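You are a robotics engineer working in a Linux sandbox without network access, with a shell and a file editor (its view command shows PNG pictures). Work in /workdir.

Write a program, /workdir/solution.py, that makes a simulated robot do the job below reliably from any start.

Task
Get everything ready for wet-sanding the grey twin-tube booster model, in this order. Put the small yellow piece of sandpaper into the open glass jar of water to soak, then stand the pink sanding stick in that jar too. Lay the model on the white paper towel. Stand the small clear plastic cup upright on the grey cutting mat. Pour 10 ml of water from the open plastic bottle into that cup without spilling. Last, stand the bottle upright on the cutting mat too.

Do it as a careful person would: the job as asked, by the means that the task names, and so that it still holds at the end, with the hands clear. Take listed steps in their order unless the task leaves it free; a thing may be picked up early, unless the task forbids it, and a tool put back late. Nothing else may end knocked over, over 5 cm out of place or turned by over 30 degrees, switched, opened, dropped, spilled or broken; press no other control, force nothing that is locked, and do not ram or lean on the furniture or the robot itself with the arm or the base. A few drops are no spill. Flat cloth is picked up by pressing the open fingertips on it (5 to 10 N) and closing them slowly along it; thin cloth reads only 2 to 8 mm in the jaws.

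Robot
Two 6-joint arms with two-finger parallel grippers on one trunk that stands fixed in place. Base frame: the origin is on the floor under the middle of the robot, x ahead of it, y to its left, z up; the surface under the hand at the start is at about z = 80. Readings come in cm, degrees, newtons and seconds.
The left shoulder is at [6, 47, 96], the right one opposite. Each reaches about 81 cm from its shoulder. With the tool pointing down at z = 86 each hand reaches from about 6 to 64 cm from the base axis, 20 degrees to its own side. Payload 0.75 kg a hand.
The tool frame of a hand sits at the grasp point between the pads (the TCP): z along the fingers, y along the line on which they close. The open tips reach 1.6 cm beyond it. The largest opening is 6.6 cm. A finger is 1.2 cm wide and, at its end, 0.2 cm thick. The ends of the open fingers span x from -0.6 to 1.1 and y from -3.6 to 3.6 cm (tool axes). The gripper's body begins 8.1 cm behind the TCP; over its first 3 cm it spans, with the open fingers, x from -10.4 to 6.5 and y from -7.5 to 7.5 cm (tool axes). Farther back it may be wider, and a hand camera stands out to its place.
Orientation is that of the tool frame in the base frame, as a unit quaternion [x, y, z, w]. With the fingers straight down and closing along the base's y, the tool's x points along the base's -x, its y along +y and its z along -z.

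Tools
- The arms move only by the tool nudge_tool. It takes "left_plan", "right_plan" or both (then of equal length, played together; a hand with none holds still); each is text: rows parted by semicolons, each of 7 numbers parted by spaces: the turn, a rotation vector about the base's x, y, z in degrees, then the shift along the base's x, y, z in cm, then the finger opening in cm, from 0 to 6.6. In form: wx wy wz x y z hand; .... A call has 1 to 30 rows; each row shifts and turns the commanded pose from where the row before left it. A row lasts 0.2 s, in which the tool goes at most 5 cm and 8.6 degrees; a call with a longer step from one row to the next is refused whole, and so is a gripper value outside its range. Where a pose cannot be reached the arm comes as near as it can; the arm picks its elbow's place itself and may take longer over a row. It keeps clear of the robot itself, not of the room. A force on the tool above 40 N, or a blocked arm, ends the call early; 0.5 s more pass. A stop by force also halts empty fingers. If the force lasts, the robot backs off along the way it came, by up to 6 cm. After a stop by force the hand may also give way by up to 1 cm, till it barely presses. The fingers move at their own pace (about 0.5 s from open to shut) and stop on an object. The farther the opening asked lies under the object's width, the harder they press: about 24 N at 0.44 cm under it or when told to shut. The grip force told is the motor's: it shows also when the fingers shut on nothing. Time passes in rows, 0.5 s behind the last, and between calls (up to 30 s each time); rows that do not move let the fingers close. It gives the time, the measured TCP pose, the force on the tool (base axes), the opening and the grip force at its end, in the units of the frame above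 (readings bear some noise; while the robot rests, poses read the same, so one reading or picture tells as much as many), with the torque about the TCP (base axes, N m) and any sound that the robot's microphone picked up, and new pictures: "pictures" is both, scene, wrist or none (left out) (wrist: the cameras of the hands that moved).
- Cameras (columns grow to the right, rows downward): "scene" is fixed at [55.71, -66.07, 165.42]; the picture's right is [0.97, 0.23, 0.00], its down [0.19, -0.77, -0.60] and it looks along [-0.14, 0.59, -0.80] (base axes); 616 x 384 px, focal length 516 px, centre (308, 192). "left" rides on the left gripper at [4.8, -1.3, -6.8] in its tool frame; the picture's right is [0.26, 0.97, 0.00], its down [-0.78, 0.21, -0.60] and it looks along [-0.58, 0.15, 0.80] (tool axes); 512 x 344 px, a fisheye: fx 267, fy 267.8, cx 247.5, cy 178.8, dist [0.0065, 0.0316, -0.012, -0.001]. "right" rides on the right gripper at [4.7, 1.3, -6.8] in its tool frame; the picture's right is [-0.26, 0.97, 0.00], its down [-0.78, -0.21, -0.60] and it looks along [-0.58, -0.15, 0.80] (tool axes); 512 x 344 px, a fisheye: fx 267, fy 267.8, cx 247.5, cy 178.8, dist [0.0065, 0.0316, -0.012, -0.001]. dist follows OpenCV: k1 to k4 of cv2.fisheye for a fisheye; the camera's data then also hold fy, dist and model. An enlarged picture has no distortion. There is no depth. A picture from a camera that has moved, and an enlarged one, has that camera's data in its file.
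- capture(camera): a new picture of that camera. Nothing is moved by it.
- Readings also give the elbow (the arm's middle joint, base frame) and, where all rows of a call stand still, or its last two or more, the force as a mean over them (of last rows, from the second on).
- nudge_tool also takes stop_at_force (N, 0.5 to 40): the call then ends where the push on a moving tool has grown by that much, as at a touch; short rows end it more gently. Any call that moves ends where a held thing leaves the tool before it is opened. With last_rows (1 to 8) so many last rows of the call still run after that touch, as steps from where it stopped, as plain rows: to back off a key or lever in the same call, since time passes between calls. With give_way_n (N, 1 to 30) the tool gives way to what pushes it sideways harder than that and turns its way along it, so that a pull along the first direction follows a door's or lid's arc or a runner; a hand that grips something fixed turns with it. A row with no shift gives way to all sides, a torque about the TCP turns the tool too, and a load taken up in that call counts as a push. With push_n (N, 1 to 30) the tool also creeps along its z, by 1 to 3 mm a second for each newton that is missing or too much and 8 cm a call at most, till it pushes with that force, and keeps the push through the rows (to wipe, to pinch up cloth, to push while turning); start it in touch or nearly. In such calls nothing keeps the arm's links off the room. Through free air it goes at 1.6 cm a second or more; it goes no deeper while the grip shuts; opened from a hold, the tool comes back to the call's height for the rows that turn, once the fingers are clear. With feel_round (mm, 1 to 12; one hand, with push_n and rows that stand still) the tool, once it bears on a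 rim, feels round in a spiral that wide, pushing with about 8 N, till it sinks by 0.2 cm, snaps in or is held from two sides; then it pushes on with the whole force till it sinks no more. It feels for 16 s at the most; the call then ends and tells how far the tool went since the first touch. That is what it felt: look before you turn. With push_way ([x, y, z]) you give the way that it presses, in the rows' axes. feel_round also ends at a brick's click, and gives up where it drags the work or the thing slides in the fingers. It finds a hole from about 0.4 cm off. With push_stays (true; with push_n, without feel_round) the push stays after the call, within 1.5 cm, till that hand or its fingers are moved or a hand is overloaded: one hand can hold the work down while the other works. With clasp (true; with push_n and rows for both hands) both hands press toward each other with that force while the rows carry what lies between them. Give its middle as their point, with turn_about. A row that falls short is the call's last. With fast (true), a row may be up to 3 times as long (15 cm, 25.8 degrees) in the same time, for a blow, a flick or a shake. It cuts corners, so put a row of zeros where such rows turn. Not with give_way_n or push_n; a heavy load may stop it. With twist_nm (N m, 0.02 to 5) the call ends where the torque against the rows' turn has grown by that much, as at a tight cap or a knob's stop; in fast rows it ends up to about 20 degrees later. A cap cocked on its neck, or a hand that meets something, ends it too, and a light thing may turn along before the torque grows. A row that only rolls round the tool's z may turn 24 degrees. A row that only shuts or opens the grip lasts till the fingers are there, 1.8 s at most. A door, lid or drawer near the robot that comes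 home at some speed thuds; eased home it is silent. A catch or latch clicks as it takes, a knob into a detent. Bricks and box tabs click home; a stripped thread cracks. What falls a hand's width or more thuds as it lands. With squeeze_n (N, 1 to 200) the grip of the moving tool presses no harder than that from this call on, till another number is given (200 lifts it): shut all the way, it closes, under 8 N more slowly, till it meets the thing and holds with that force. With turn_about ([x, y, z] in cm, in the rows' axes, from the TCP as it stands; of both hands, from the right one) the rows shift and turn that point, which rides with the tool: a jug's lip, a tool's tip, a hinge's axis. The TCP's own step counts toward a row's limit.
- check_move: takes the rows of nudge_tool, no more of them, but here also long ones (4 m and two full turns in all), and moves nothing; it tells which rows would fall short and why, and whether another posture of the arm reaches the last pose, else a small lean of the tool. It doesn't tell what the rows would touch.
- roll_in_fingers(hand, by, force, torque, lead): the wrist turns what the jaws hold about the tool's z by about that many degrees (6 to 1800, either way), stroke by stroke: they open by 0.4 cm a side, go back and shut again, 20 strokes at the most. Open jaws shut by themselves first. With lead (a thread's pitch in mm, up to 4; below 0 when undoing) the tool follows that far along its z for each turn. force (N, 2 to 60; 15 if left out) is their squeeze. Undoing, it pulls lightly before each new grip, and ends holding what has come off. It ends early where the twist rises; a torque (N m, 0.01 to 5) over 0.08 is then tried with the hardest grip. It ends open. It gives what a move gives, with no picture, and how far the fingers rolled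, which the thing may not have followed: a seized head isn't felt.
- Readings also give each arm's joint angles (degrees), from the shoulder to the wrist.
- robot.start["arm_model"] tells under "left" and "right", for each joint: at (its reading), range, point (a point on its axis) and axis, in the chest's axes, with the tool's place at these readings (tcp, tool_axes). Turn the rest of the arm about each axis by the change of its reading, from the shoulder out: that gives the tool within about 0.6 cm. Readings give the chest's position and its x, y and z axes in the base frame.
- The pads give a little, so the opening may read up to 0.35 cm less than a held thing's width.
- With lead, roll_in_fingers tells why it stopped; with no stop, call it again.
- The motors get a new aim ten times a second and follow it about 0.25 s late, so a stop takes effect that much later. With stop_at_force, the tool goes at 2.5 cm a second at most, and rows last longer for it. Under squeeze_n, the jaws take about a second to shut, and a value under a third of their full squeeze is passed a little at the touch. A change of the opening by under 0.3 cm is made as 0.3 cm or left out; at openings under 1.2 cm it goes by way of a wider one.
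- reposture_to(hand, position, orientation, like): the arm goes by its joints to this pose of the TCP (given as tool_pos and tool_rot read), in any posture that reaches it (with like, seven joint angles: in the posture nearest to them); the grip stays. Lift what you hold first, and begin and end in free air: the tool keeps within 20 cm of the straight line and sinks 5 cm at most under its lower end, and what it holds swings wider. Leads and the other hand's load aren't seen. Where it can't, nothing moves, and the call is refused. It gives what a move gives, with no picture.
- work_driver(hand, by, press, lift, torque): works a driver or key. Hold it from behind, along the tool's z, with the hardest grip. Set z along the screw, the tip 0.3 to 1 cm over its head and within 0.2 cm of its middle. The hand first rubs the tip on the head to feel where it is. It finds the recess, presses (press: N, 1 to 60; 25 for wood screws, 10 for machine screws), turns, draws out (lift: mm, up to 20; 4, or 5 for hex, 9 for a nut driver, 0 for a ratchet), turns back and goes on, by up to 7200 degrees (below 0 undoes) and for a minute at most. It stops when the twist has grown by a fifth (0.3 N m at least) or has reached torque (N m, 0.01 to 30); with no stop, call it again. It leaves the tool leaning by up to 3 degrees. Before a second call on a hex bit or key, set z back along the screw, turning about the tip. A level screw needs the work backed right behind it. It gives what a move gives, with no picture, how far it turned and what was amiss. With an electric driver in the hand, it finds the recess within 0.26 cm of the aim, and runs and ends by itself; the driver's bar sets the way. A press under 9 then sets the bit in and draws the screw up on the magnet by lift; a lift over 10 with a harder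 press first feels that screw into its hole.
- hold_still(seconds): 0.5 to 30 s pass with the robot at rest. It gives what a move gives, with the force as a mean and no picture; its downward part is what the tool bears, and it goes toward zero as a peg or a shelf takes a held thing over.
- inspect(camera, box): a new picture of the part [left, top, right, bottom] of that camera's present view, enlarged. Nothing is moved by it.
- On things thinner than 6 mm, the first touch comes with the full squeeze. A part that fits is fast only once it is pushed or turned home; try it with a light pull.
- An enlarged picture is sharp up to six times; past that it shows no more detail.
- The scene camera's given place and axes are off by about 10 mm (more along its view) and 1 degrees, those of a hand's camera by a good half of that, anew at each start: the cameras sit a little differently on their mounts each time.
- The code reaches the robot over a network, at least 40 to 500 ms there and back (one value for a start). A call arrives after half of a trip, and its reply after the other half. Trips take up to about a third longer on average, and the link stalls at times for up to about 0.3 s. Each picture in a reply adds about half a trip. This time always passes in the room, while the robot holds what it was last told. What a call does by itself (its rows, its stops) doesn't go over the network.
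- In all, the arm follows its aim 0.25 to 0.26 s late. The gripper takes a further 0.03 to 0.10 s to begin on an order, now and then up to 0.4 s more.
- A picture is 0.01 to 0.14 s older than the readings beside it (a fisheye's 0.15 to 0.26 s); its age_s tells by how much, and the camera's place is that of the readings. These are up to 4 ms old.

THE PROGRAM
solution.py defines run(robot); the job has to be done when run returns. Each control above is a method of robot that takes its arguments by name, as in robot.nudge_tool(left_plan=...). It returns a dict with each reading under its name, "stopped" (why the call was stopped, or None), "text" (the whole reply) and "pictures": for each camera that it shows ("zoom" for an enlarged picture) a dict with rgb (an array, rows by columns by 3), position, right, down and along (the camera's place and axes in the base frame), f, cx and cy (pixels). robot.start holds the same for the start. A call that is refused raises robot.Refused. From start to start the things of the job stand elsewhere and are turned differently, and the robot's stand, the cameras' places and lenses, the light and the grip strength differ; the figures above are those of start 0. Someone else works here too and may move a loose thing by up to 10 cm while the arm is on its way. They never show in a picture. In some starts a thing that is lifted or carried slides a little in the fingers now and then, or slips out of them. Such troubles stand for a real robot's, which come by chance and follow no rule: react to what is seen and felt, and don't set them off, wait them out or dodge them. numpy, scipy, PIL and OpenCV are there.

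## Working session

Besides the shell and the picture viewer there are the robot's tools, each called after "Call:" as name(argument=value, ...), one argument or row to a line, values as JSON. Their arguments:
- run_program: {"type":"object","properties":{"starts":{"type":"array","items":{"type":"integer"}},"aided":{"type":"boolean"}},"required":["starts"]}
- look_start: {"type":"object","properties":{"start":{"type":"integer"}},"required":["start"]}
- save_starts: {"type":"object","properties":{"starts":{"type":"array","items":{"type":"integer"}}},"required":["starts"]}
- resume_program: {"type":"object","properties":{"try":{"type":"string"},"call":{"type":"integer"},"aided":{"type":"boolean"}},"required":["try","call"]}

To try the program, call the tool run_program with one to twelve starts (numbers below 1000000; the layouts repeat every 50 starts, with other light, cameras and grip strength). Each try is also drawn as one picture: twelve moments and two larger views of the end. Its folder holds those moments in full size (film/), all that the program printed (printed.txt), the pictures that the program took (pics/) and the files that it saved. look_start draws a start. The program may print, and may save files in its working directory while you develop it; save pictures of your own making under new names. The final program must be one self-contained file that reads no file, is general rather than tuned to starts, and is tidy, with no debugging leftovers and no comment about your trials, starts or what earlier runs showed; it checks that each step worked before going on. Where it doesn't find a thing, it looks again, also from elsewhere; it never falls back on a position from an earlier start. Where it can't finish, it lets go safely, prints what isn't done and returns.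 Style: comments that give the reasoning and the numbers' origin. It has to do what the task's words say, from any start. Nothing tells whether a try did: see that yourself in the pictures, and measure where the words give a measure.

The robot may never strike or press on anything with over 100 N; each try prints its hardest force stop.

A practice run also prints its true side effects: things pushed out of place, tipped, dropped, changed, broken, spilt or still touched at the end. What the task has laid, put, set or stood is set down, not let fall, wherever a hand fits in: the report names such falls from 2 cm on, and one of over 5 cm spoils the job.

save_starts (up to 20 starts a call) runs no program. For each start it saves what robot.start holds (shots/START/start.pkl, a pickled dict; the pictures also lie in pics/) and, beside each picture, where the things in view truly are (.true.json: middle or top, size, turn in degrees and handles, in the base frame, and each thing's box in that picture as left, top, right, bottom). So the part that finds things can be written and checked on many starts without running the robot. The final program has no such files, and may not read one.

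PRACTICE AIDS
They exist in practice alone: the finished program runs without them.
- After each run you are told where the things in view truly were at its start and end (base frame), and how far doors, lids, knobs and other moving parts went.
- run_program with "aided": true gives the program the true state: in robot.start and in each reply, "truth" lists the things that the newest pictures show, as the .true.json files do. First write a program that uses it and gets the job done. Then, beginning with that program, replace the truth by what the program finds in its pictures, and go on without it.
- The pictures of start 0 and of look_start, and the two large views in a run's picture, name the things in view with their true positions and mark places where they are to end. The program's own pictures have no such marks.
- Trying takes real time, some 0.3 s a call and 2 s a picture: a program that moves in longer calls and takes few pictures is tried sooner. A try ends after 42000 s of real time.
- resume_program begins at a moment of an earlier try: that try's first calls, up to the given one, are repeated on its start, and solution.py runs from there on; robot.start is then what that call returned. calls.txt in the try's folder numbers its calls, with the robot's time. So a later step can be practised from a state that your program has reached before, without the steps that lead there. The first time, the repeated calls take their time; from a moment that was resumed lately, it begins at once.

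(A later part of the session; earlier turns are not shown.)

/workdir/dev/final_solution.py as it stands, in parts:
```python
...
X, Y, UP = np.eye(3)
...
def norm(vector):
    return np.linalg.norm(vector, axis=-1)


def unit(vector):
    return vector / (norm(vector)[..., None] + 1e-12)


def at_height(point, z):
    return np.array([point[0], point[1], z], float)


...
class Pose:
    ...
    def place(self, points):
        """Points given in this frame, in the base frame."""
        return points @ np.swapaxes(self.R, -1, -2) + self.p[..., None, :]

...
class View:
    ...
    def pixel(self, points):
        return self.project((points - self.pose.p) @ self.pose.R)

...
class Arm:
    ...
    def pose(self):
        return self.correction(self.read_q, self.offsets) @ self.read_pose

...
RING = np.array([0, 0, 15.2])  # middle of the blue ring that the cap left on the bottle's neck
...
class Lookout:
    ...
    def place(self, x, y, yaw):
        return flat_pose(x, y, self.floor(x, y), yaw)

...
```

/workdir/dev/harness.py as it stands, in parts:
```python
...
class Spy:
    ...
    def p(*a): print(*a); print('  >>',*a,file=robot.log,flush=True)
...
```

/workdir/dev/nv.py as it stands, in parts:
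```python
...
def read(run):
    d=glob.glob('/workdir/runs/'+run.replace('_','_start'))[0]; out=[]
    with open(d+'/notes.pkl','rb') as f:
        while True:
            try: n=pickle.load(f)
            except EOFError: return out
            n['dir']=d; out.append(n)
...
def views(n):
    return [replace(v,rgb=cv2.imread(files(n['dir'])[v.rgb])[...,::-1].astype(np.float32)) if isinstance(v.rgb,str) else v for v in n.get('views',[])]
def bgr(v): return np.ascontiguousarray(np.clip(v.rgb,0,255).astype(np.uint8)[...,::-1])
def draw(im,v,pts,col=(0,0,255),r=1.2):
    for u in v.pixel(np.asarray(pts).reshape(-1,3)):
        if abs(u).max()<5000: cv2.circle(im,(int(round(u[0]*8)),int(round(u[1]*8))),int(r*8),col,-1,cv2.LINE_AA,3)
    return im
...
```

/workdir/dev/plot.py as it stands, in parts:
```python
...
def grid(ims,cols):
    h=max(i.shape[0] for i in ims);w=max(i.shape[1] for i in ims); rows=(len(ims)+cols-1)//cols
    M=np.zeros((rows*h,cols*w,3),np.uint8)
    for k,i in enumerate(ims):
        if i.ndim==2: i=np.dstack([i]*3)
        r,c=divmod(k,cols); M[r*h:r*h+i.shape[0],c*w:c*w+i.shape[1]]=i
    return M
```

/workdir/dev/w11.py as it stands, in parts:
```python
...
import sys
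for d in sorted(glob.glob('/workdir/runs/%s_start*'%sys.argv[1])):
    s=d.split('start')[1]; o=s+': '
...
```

View /workdir/dev/m.png

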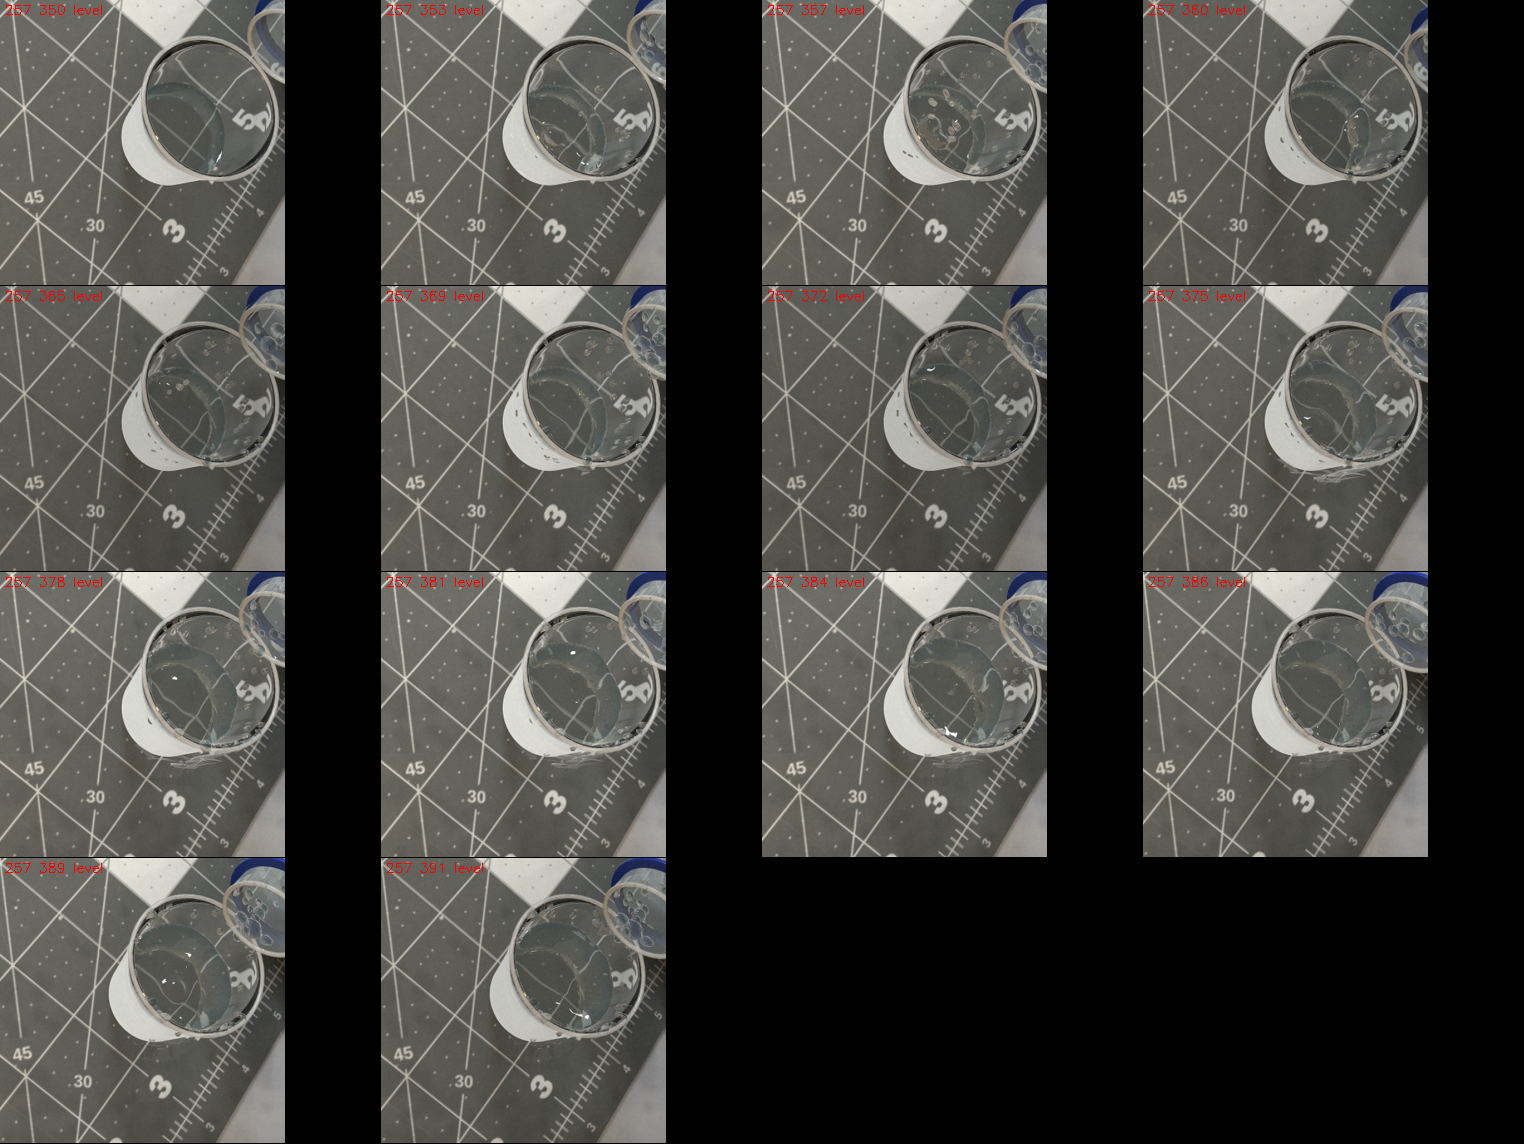

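```bash
cd /workdir/dev; export OMP_NUM_THREADS=1; cat ../src/g_plan.py; python3 nv.py 047_257 "tag=='ring' and call in (348,351,358,361,363,370,373,382,387)" 3 510
```

```text
# ---------------------------------------------------------------- planning

LOOK_BACK = 10.0  # from this far before a grasp the hand camera sees the thing clear of the fingers
LIFT = 4.0        # things are carried low, in case they slip
TIGHT = -0.25     # a plan that is worth less than this has hardly any room or reach to spare
LIP_ABOVE = 2.0   # over the cup's rim in pouring; the ring hangs 0.4 cm lower, and a dip takes off 0.9 more


def tips_at(point, axes):
    """Tool poses whose lowest fingertip corner (the tips span x from 0 to 0.8) is at the point."""
    corner = np.zeros(axes.shape[:-1]) + [0, 0, TIP]
    corner[..., 0] = np.clip(0.4 - 4 * axes[..., 2, 0], 0, 0.8)
    return Pose(point - (axes @ corner[..., None])[..., 0], axes)


@dataclass
class Grasps:
    """Ways to take a thing: tool poses in its frame, each with a cost, and how the fingers are set."""
    poses: Pose
    cost: np.ndarray
    opening: float
    width: tuple      # what the fingers may read when they hold it
    squeeze: float


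def lengthwise_grasps(offsets, height, least_lean):
    """Across a long thing, that far behind its middle, the fingers leaning toward the other end."""
    end, offset, lean, roll = combinations((0, 180), offsets, range(least_lean, 41, 5), (0, 180))
    poses = tips_at(-offset[:, None] * heading(end) + height * UP, leaning(end, lean, roll))
    return poses, (40 - lean) / 60 + (max(offsets) - offset) / 8


def paper_grasps():
    # Pinched across its curl it folds lengthwise. Taken by one end, at a lean, it can enter the jar
    # end first: flat, its 5.8 cm diagonal would not pass the 5 cm mouth.
    return Grasps(*lengthwise_grasps([1.4], 0.0, 5), 2.6, (0.06, 0.9), 24)


def stick_grasps():
    # Taken near one end at a lean, so that the hand is above the jar and not level when it stands upright.
    return Grasps(*lengthwise_grasps([2.8, 4.6], 0.12, 0), 3.6, (1.4, 2.15), 12)


def model_grasps():
    # Both tubes are wider than the hand, so one finger goes into the 1.4 cm gap between them;
    # with the tips 0.8 cm below the tubes' axes it is 0.6 cm thick there.
    # If it lies far off, the hand takes it nearer one end or comes a little from the side.
    side, end, lean, roll, offset, aside = combinations((-1, 1), (0, 180), range(0, 51, 10), (0, 180), (0, 3), (0, 15))
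    axes = spin(0, -side * aside) @ leaning(end, lean, roll)
    grip = np.outer(side, Y) * TUBE_OFFSET + UP * TUBE_HEIGHT - offset[:, None] * heading(end)
    return Grasps(Pose(grip - axes @ [0.4, 0, TIP - 0.8], axes), lean / 150 + offset / 5 + aside / 20,
                  3.85, (2.5, 3.4), 15)


def cup_grasps():
    # By the rim, so that it hangs level; it weighs 0.2 N with its water and is thin.
    toward, lean, roll = combinations(range(0, 360, 15), range(0, 61, 10), (0, 180))
    axes = leaning(toward, lean, roll)
    return Grasps(Pose(UP * (CUP.height - 0.3) - axes @ [0.35, 0, 0.1], axes), lean / 150, 6.4, (3.3, 4.9), 4)


def bottle_grasps():
    # From the side, low on the label and so near the water's weight, with the camera under the hand.
    toward, lean, height = combinations(range(0, 360, 10), (65, 72, 78, 84), (7.0, 8.2))
    axes = leaning(toward, lean)
    return Grasps(Pose(np.outer(height, UP) - axes @ [0.35, 0, -0.3], axes), (90 - lean) / 150 + (height - 7) / 12,
                  WIDE_OPEN, (4.9, 6.45), 18)


def same_wrist(q, other):
    """Whether the hand can go from one posture to the other with only a turn about the vertical."""
    return (np.abs(q - other)[..., [3, 5]] < 150).all(-1)


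def pouring(cup, toward, twist, tilt):
    """The bottle's pose when tilted toward an azimuth, its lip as low over the cup as its foot allows."""
    angle, tilted = np.radians(tilt), spin(2, toward) @ spin(1, tilt)
    foot = BOTTLE.height * np.cos(angle) + (BOTTLE.size[0] / 2 - LIP[0]) * np.sin(angle)
    height = np.maximum(foot + np.interp(tilt, (0, 20, 50, 70), (4.3, 2.5, 2.5, 1.7)), CUP.height + LIP_ABOVE)
    back = np.interp(tilt, (0, 40), (7.0, 0.7))  # the stream leaves the lip forward
    lip = cup.pose.p + np.multiply.outer(height, UP) - np.asarray(back)[..., None] * heading(toward)
    return Pose(lip - tilted @ LIP, tilted @ spin(2, twist))


class Planner:
    """Chooses grasps and goals. A hold is the tool's pose in the frame of the thing that it holds.

    Each goal comes with its worth: about 1 with room and reach to spare, below IMPOSSIBLE if there is none.
    """

    def __init__(self, bench):
        self.bench, self.things = bench, bench.things
        self.paper_spots = np.zeros((0, 3))  # where the paper lies in the jar, from the jar's foot
        self.paper_sunk = True
        self.vacant = []                     # places on the bare bench from which things were taken
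        self.dead_ends = []                  # arms and tool poses of grasps that led nowhere

    def pick_comfort(self, arm, thing, grasps):
        return self.bench.comfort(arm, [((thing.pose @ grasps.poses).backed(back), grasps.opening, None,
                                         [thing.name, BENCH]) for back in (0, 3, 6, LOOK_BACK)])

    def choose(self, thing, grasps, goal):
        """Worth, arm and hold that are best both for picking up and for goal(arm, hold, posture) afterwards."""
        options = []
        for arm in self.bench.arms:
            comfort, poses = self.pick_comfort(arm, thing, grasps), thing.pose @ grasps.poses
            for tried in (pose for who, pose in self.dead_ends if who is arm):
                comfort[(norm(poses.p - tried.p) < 2) & (norm(turn_vector(poses.R @ tried.R.T)) < 18)] = 0
            options += [(comfort[k] - grasps.cost[k], k, arm) for k in np.flatnonzero(comfort > 0)]
        best = (IMPOSSIBLE, None, None)
        for rank, (worth, k, arm) in enumerate(sorted(options, key=lambda option: -option[0])):
            if worth <= best[0] or (rank > 40 and best[0] > TIGHT):
                break
            hold = grasps.poses[k]
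            worth = min(worth, goal(arm, hold, arm.solve(thing.pose @ hold))[1] - grasps.cost[k])
            if worth > best[0]:
                best = (worth, arm, hold)
        return best

    def place_comfort(self, arm, kind, hold, goals, opening, wrist, handled=()):
        """Comfort of setting a thing down at goals, brought level from a posture, and of drawing the hand back."""
        poses, handled = goals @ hold, [kind.name, BENCH, *handled]
        load = kind.at(hold.inverse()).points
        return same_wrist(arm.solve(poses), wrist) * self.bench.comfort(arm, [
            (poses, opening, load, handled), (poses.shifted(LIFT * UP), opening, load, handled),
            (poses.backed(6), opening, None, handled)])

    def paper_goal(self, arm, hold, _):
        """The paper's pose when its free end hangs steeply into the jar, the fingers in the middle of the mouth."""
        toward, lean, roll = combinations(range(0, 360, 15), range(0, 31, 5), (0, 180))
        # This deep the fingers, once opened, keep 0.5 cm from the rim. If they strike it, water splashes out.
        poses = (Pose(self.things[JAR.name].pose.p + JAR.height * UP, leaning(toward, lean, roll))
                 @ flat_pose(-0.3, 0, np.interp(lean, (0, 30), (2.0, 1.0)) - TIP))
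        comfort = self.bench.comfort(arm, [(poses.shifted(up * UP), 2.5, None, [JAR.name, PAPER.name])
                                           for up in (0, 4, 9)])
        goals = poses @ hold.inverse()
        # The fingers leant toward the free end when they took it.
        slope = np.degrees(np.arcsin(-goals.R[:, 2, 0] * np.sign(hold.R[0, 2])))
        k, worth = best_option(comfort * (slope > 15), np.maximum(55 - slope, 0) / 40 + lean / 150)
        return goals[k], worth

    def stick_goal(self, arm, hold, _):
        """The stick's pose leaning in the jar, a little steeper than it comes to rest there (33 degrees)."""
        jar, lower = self.things[JAR.name], -np.sign(hold.p[0])
        toward, lean = combinations(range(0, 360, 10), (-24, 24))
        axes = spin(2, toward) @ spin(1, 90 + lean) @ spin(2, 90 - 90 * lower)
        aside = heading(toward) * np.sign(lean)[:, None]
        foot = jar.pose.p - 1.5 * aside + (JAR_FLOOR + 0.2) * UP
        goals = Pose(foot - axes @ [lower * STICK.size[0] / 2, 0, STICK.height / 2], axes)
        poses = goals @ hold
        comfort = self.bench.comfort(arm, [(stage, 3.6, None, [STICK.name]) for stage in (
            poses, poses.backed(6), poses.shifted(1.5 * aside + 11 * UP))])
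        # Its top should stay out of the way of the hands that come for the other things.
        # Its foot is better off beside the paper than on it, unless that has yet to be pushed under.
        top = jar.pose.p + 5.5 * aside
        crowding = sum(np.maximum(1 - norm((top - self.things[kind.name].pose.p)[:, :2]) / 18, 0)
                       for kind in (CUP, BOTTLE, MODEL))
        on_paper = (norm((self.paper_spots + 1.5 * aside[:, None])[..., :2]) < 1).sum(1) / 80
        on_paper = on_paper if self.paper_sunk else 1 - on_paper
        k, worth = best_option(comfort, crowding / 2 + on_paper / 2 + (1 + poses.R[:, 2, 2]) / 4)
        return goals[k], worth

    def model_goal(self, arm, hold, wrist):
        end, askew = combinations((0, 180), (-10, 0, 10))
        goals = self.things[TOWEL.name].pose @ flat_pose(0, 0, 0.1, end + askew)
        k, worth = best_option(self.place_comfort(arm, MODEL, hold, goals, 3.9, wrist, [TOWEL.name]),
                               np.abs(askew) / 50)
        return goals[k], worth

    def mat_spots(self):
        """Places for a vessel on the mat, and what each costs: well inside its edges is best."""
        inside = combinations(np.arange(3.3, 16, 1.6), np.arange(4.8, 24, 1.6)).T
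        corner = np.sign((self.bench.left.shoulder - self.bench.mat.p) @ self.bench.mat.R)[:2]
        spots = self.bench.mat.place(np.c_[(MAT_HALF - inside) * corner, np.zeros(len(inside))])
        return spots, 0.25 * (inside < (4, 6)).sum(1)

    def vessel_goal(self, kind, spots, costs, arm, hold, wrist):
        """The best of these spots, and the vessel's turn there."""
        spot, aside = combinations(range(len(spots)), range(-60, 61, 10))
        spots, costs = spots[spot.astype(int)], costs[spot.astype(int)]
        goals = Pose(spots, spin(2, azimuth(spots - arm.shoulder) + aside - azimuth(hold.R[:, 2])))
        k, worth = best_option(self.place_comfort(arm, kind, hold, goals, WIDE_OPEN, wrist), costs)
        return goals[k], worth

    def cup_goal(self):
        """The goal function for the cup. Both arms must reach it there, one to pour and one to watch."""
        spots, costs = self.mat_spots()
        strains = []
        for arm in self.bench.arms:
            # Beyond 66 cm from the shoulder the ways to tilt the bottle run out, beyond 74 cm the views from above.
            far, other_far = (norm((spots - one.shoulder)[:, :2]) for one in (arm, self.bench.other(arm)))
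            ways = (self.pick_comfort(arm, self.things[BOTTLE.name], bottle_grasps()) > 0.5).sum()
            strains.append((np.maximum(far - 66, 0) + np.maximum(other_far - 74, 0)) / 4 + far / 100
                           + 0.8 * max(1 - ways / 40, 0))
        costs = costs + np.min(strains, 0)
        best = np.argsort(costs)[:24]
        return partial(self.vessel_goal, CUP, spots[best], costs[best] - costs.min())

    def bottle_goal(self, arm, hold, wrist):
        spots, costs = self.mat_spots()
        gap = self.things[CUP.name].distance(spots)
        best = np.argsort(np.where(gap > 4.8, norm(spots - arm.shoulder) + gap, np.inf))[:12]
        return self.vessel_goal(BOTTLE, spots[best], costs[best], arm, hold, wrist)

    def relay_goal(self, thing, grasps, goal):
        """The goal function for a vessel that no hand can well take to its goal at once: of the places that other
        things have left free, the best one to go on from.
        """
        costs = []
        for spot in self.vacant:
            self.things[thing.name] = thing.at(flat_pose(*spot))
            costs.append(1 - self.choose(self.things[thing.name], grasps, goal)[0])
        self.things[thing.name] = thing
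        return partial(self.vessel_goal, thing, np.array(self.vacant), np.array(costs))

    def pour_goal(self, arm, hold, wrist):
        """The way to tilt the bottle, and its twist about its own axis."""
        # Tilted mostly sideways the bottle lies on a finger and cannot swing between the pads,
        # and the hand's roll alone can dose the water.
        toward, aside = combinations(range(0, 360, 10), (-90, -75, -60, -45, 45, 60, 75, 90))
        twist, load, stages = aside - azimuth(hold.R[:, 2]), BOTTLE.at(hold.inverse()).points, []
        for tilt in (0, 20, 40, 60, 75, 85, 96):
            poses = pouring(self.things[CUP.name], toward, twist, tilt) @ hold
            stages += [(poses, WIDE_OPEN, None, [BOTTLE.name]),
                       (poses, WIDE_OPEN, load, [BOTTLE.name, CUP.name, BENCH])]
        comfort = self.bench.comfort(arm, stages) * same_wrist(arm.solve(stages[0][0]), wrist)
        # The other hand sees best into the cup if the bottle is tilted toward it.
        away = np.abs(wrap(toward - azimuth(self.bench.other(arm).shoulder - self.things[CUP.name].pose.p))) / 180
        k, worth = best_option(np.minimum(comfort, 1 - 0.65 * away), (90 - np.abs(aside)) / 150)
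        return (toward[k], twist[k]), worth

    def pour_and_stand(self, arm, hold, wrist):
        goal, worth = self.bottle_goal(arm, hold, wrist)
        if worth > IMPOSSIBLE:
            worth = min(worth + 0.3, self.pour_goal(arm, hold, wrist)[1])
        return goal, worth


9
```

View /workdir/dev/m.png

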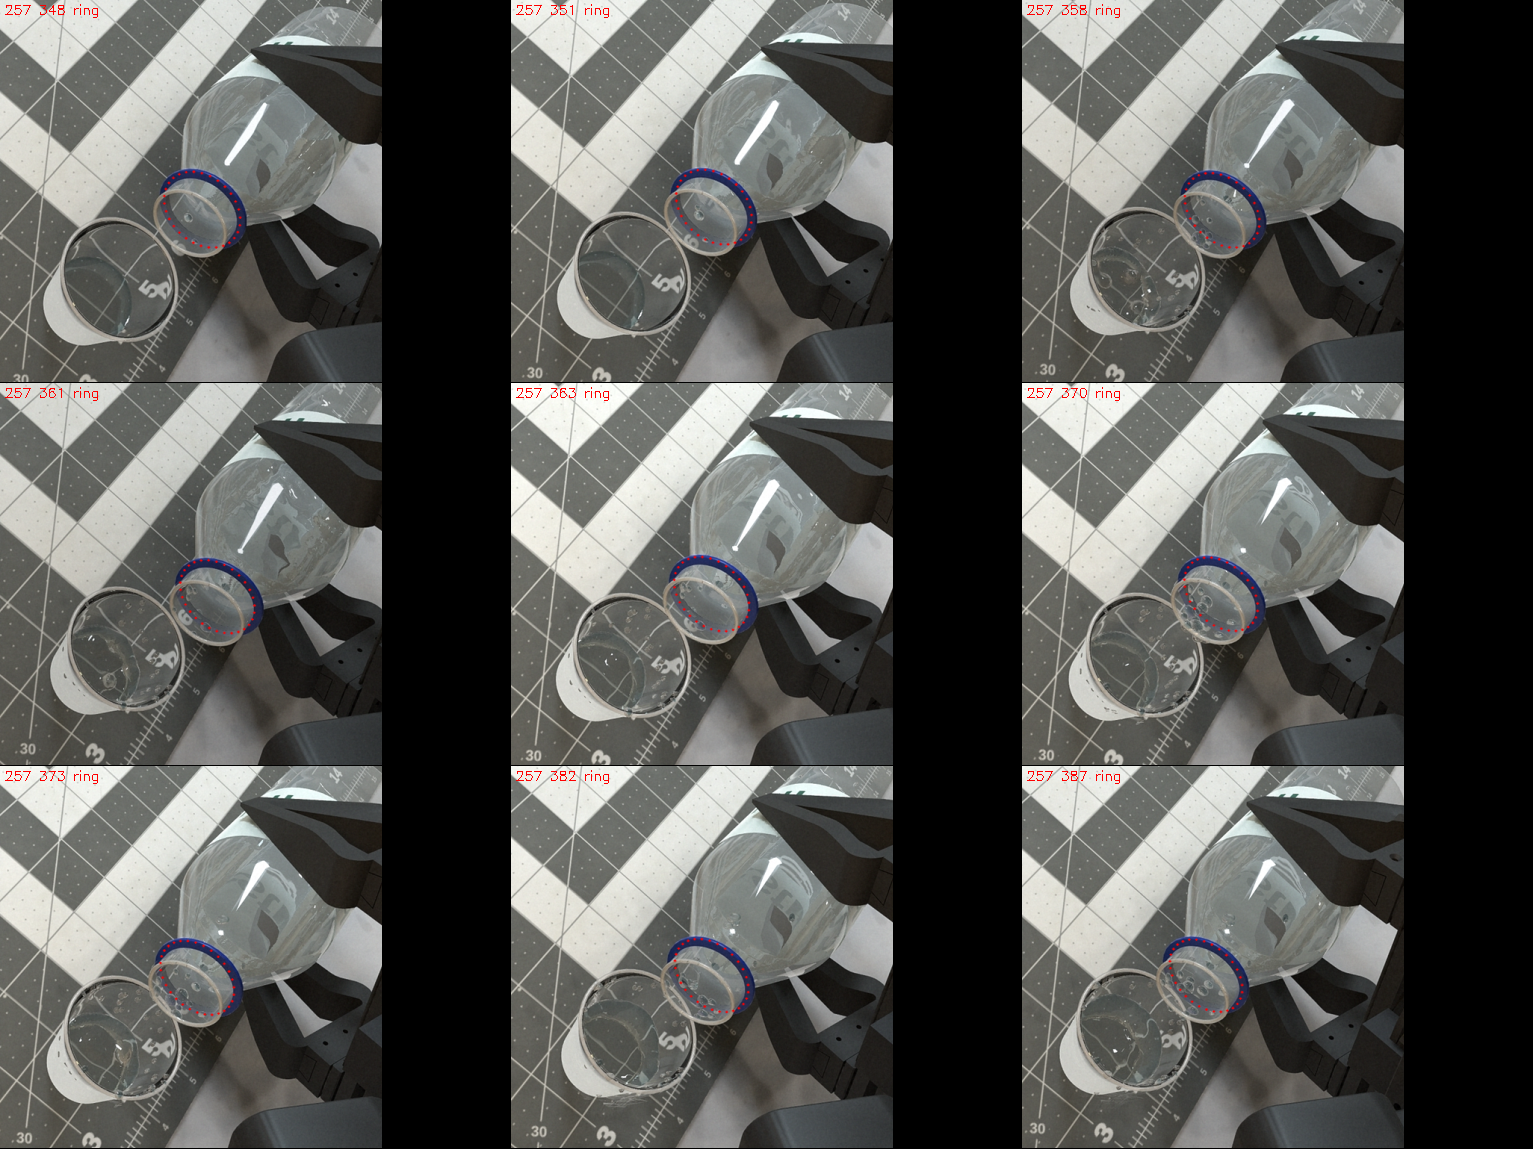

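```bash
cd /workdir/dev; export OMP_NUM_THREADS=1; cat > y8.py <<'EOF'
from nv import *
ims=[]
for d in sorted(sum([glob.glob('/workdir/runs/%s_start*'%r) for r in sys.argv[1].split(',')],[])):
    run=d.split('/')[-1].replace('start',''); ns=read(run); lv=[n for n in ns if n['tag']=='level']; rg=[n for n in ns if n['tag']=='ring']
    if not lv or not os.path.exists(d+'/pics'): continue
    n=lv[-1]; v=views(n)[0]; im=bgr(v); c=n['thing']; b=rg[-1]['moved'][0]
    lip=b.pose.place(RING[None])[0]+1.1*b.pose.R[:,2]; ax=unit(at_height(b.pose.R[:,2],0)); low=lip-1.3*UP
    draw(im,v,[at_height(low,c.pose.p[2]+3.8)],(0,0,255),4); draw(im,v,[at_height(low,c.pose.p[2]+3.8)+ax*t for t in np.arange(0,1,.1)],(0,0,255),1.5)
    h,w=im.shape[:2]; im=cv2.resize(im,(300,300),interpolation=cv2.INTER_AREA); cv2.putText(im,run,(4,14),0,.5,(0,255,255),1); ims.append(im)
cv2.imwrite('m.png',grid(ims,6)); print(len(ims))
EOF
python3 y8.py 046,047
```

```text
23
```

View /workdir/dev/m.png

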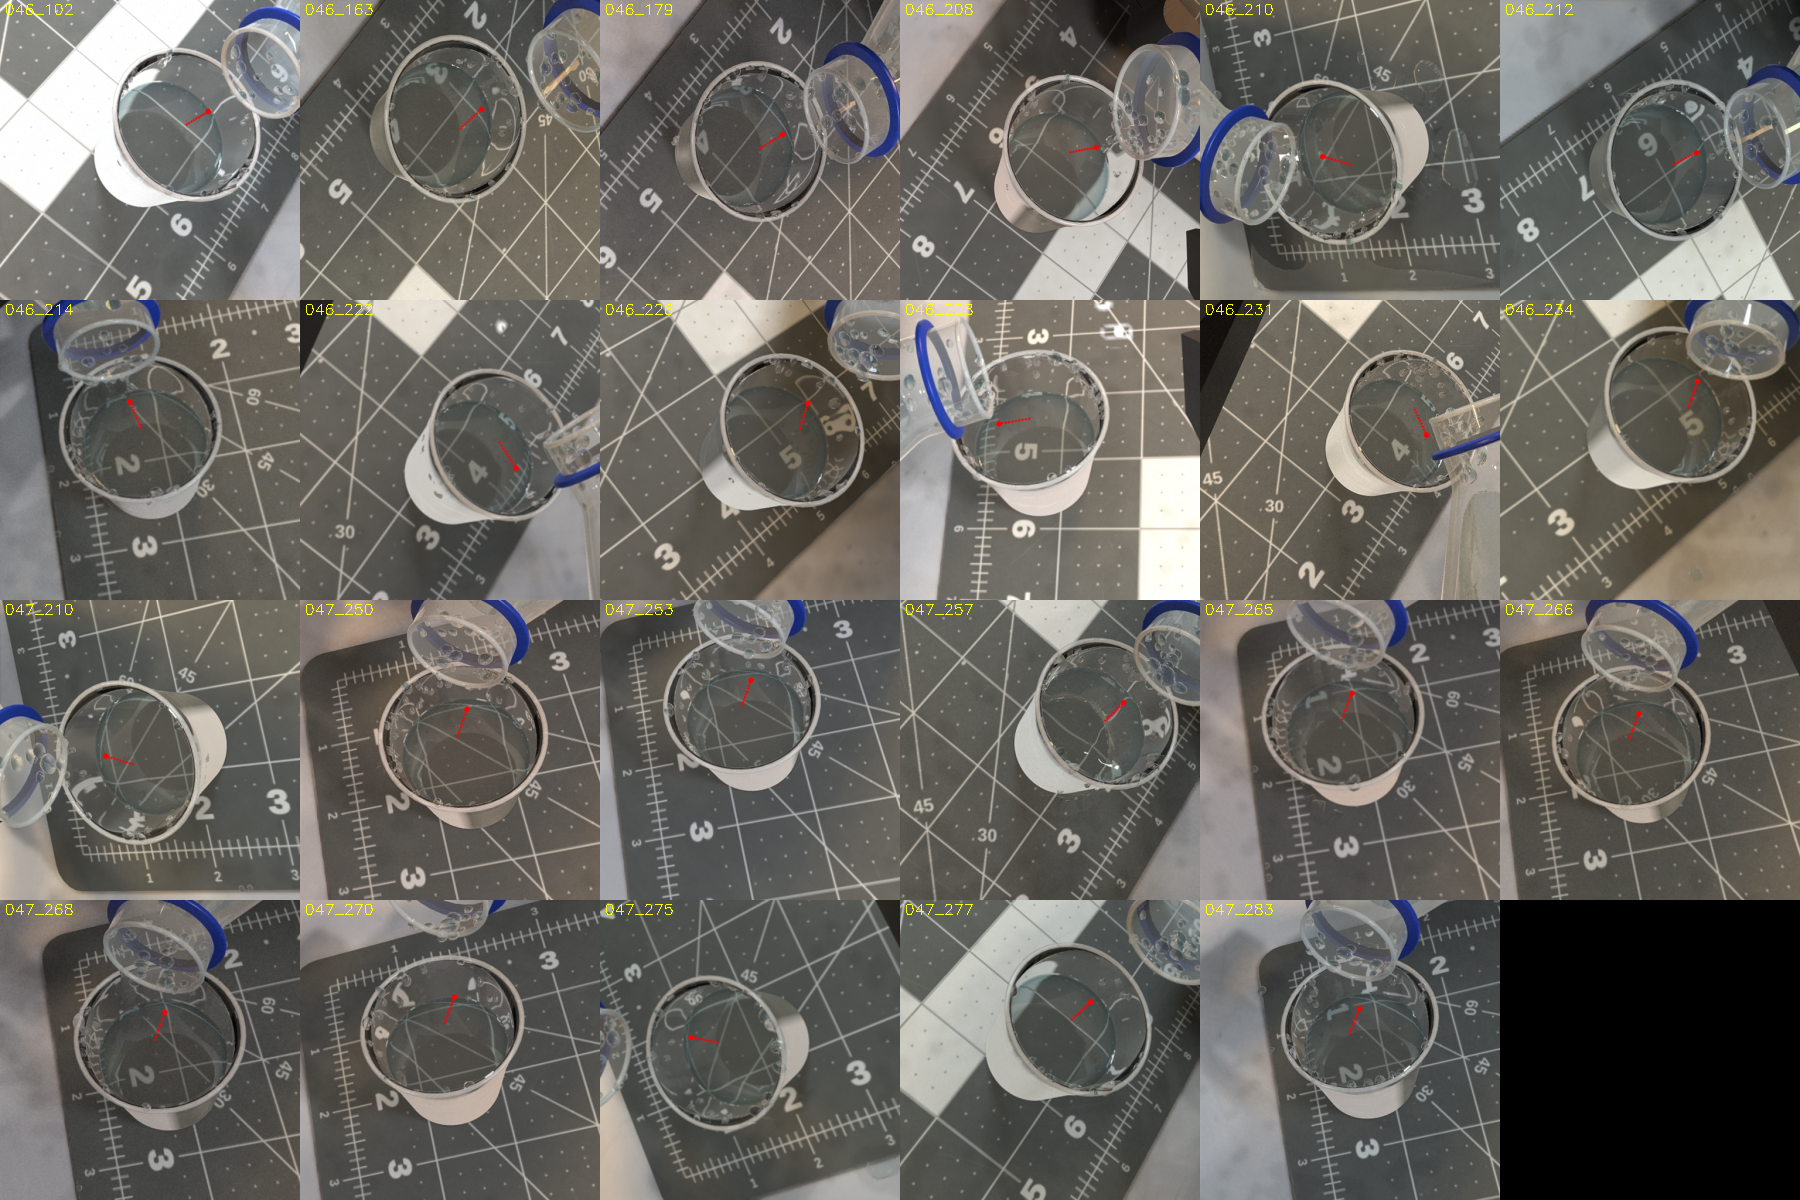

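```bash
cd /workdir/dev; export OMP_NUM_THREADS=1; cat > y9.py <<'EOF'
from nv import *
ims=[]
for run in sys.argv[1].split(','):
    ns=read(run); lv=[n for n in ns if n['tag']=='level']
    c=np.array([n['content'] for n in lv]); cl=np.array([n['clear'] for n in lv])
    k=next(i for i in range(8,len(lv)) if abs(c[i]-c[i-1])>0.9)
    for n in lv[k-1:k+3]:
        v=views(n)[0]; im=bgr(v); u=v.pixel(n['thing'].middle); r=int(3.3*v.focal[0]/norm(n['thing'].middle-v.pose.p)); im=cv2.getRectSubPix(im,(2*r,2*r),tuple(map(float,u)))
        im=cv2.resize(im,(400,400),interpolation=cv2.INTER_AREA); cv2.putText(im,'%s %d c%.1f cl%.2f'%(run,n['call'],n['content'],n['clear']),(4,14),0,.5,(0,255,255),1); ims.append(im)
cv2.imwrite('m.png',grid(ims,4))
EOF
python3 y9.py 047_257,047_277,047_265; for r in ../runs/04[5-7]_start*; do echo -n "$(basename $r) "; grep -o "clear=[0-9.]*" $r/log.txt | cut -d= -f2 | tail -14 | tr '\n' ' '; echo; done
```

```text
045_start151 0.92 0.92 0.92 0.92 0.92 0.92 0.93 0.94 0.94 0.95 0.94 0.95 0.94 0.95 
045_start155 0.93 0.92 0.92 0.91 0.91 0.90 0.89 0.88 0.89 0.90 0.89 0.89 0.89 0.89 
045_start156 0.90 0.90 0.90 0.89 0.90 0.91 0.91 0.91 0.91 0.92 0.91 0.92 0.92 0.92 
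045_start159 0.93 0.93 0.93 0.93 0.93 0.93 0.93 0.77 0.93 0.91 0.91 0.91 0.92 0.92 
045_start161 0.92 0.92 0.92 0.92 0.91 0.91 0.91 0.91 0.90 0.90 0.91 0.90 0.91 0.91 
045_start163 0.95 0.95 0.95 0.94 0.94 0.93 0.94 0.93 0.91 0.92 0.93 0.93 0.92 0.92 
045_start164 0.95 0.95 0.95 0.95 0.95 0.95 0.95 0.94 0.95 0.95 0.95 0.95 0.95 0.95 
045_start172 0.91 0.91 0.91 0.91 0.93 0.93 0.93 0.93 0.93 0.92 0.92 0.92 0.92 0.92 
045_start174 0.92 0.92 0.93 0.93 0.92 0.93 0.93 0.94 0.93 0.93 0.94 0.93 0.94 0.93 
045_start179 
045_start180 0.93 0.93 0.92 0.92 0.92 0.91 0.92 0.92 0.92 0.92 0.93 0.94 0.94 0.94 
045_start181 0.89 0.90 0.90 0.89 0.86 0.90 0.88 0.87 0.88 0.88 0.90 0.91 0.92 0.92 
046_start102 0.87 0.86 0.86 0.86 0.89 0.89 0.90 0.90 0.90 0.91 0.91 0.91 0.90 0.91 
046_start163 0.91 0.91 0.90 0.91 0.88 0.89 0.88 0.90 0.88 0.87 0.86 0.93 0.92 0.93 
046_start179 0.90 0.91 0.91 0.90 0.90 0.90 0.88 0.91 0.92 0.92 0.91 0.91 0.91 0.91 
046_start208 0.94 0.91 0.91 0.90 0.91 0.90 0.90 0.69 0.90 0.89 0.90 0.92 0.94 0.92 
046_start210 0.86 0.86 0.86 0.87 0.87 0.85 0.83 0.87 0.86 0.87 0.87 0.88 0.88 0.89 
046_start212 0.93 0.93 0.92 0.92 0.92 0.93 0.93 0.93 0.93 0.93 0.92 0.93 0.93 0.93 
046_start214 0.94 0.94 0.94 0.94 0.95 0.94 0.93 0.91 0.91 0.91 0.93 0.92 0.92 0.92 
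046_start222 0.88 0.88 0.88 0.88 0.88 0.87 0.87 0.87 0.87 0.85 0.87 0.89 0.92 0.92 
046_start226 0.96 0.95 0.96 0.96 0.96 0.96 0.96 0.96 0.96 0.96 0.96 0.96 0.96 0.96 
046_start228 0.96 0.96 0.96 0.95 0.95 0.95 0.96 0.95 0.96 0.95 0.95 0.95 0.96 0.96 
046_start231 0.90 0.89 0.89 0.89 0.89 0.88 0.90 0.90 0.92 0.93 0.94 0.94 0.93 0.94 
046_start234 0.96 0.95 0.96 0.95 0.96 0.95 0.95 0.95 0.96 0.96 0.96 0.95 0.95 0.95 
047_start210 0.86 0.86 0.86 0.86 0.86 0.86 0.86 0.88 0.89 0.88 0.87 0.90 0.89 0.90 
047_start250 0.75 0.74 0.81 0.81 0.83 0.83 0.80 0.80 0.82 0.92 0.92 0.92 0.92 0.92 
047_start253 0.89 0.89 0.89 0.88 0.89 0.90 0.89 0.92 0.91 0.93 0.93 0.93 0.93 0.93 
047_start257 0.90 0.55 0.58 0.74 0.81 0.83 0.78 0.71 0.80 0.82 0.82 0.82 0.79 0.86 
047_start265 0.90 0.90 0.90 0.90 0.91 0.91 0.91 0.92 0.92 0.92 0.92 0.91 0.90 0.91 
047_start266 0.89 0.88 0.89 0.88 0.89 0.88 0.88 0.90 0.91 0.91 0.92 0.92 0.92 0.92 
047_start268 0.90 0.89 0.90 0.89 0.90 0.89 0.90 0.92 0.92 0.92 0.92 0.92 0.92 0.93 
047_start270 0.88 0.87 0.88 0.88 0.88 0.89 0.92 0.92 0.92 0.92 0.92 0.93 0.92 0.92 
047_start273 
047_start275 0.87 0.85 0.90 0.89 0.91 0.92 0.90 0.91 0.92 0.92 0.92 0.91 0.91 0.91 
047_start277 0.84 0.84 0.84 0.89 0.89 0.89 0.88 0.90 0.89 0.90 0.89 0.90 0.90 0.90 
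047_start283 0.88 0.89 0.89 0.89 0.93 0.92 0.91 0.91 0.91 0.92 0.90 0.91 0.90 0.90 
```

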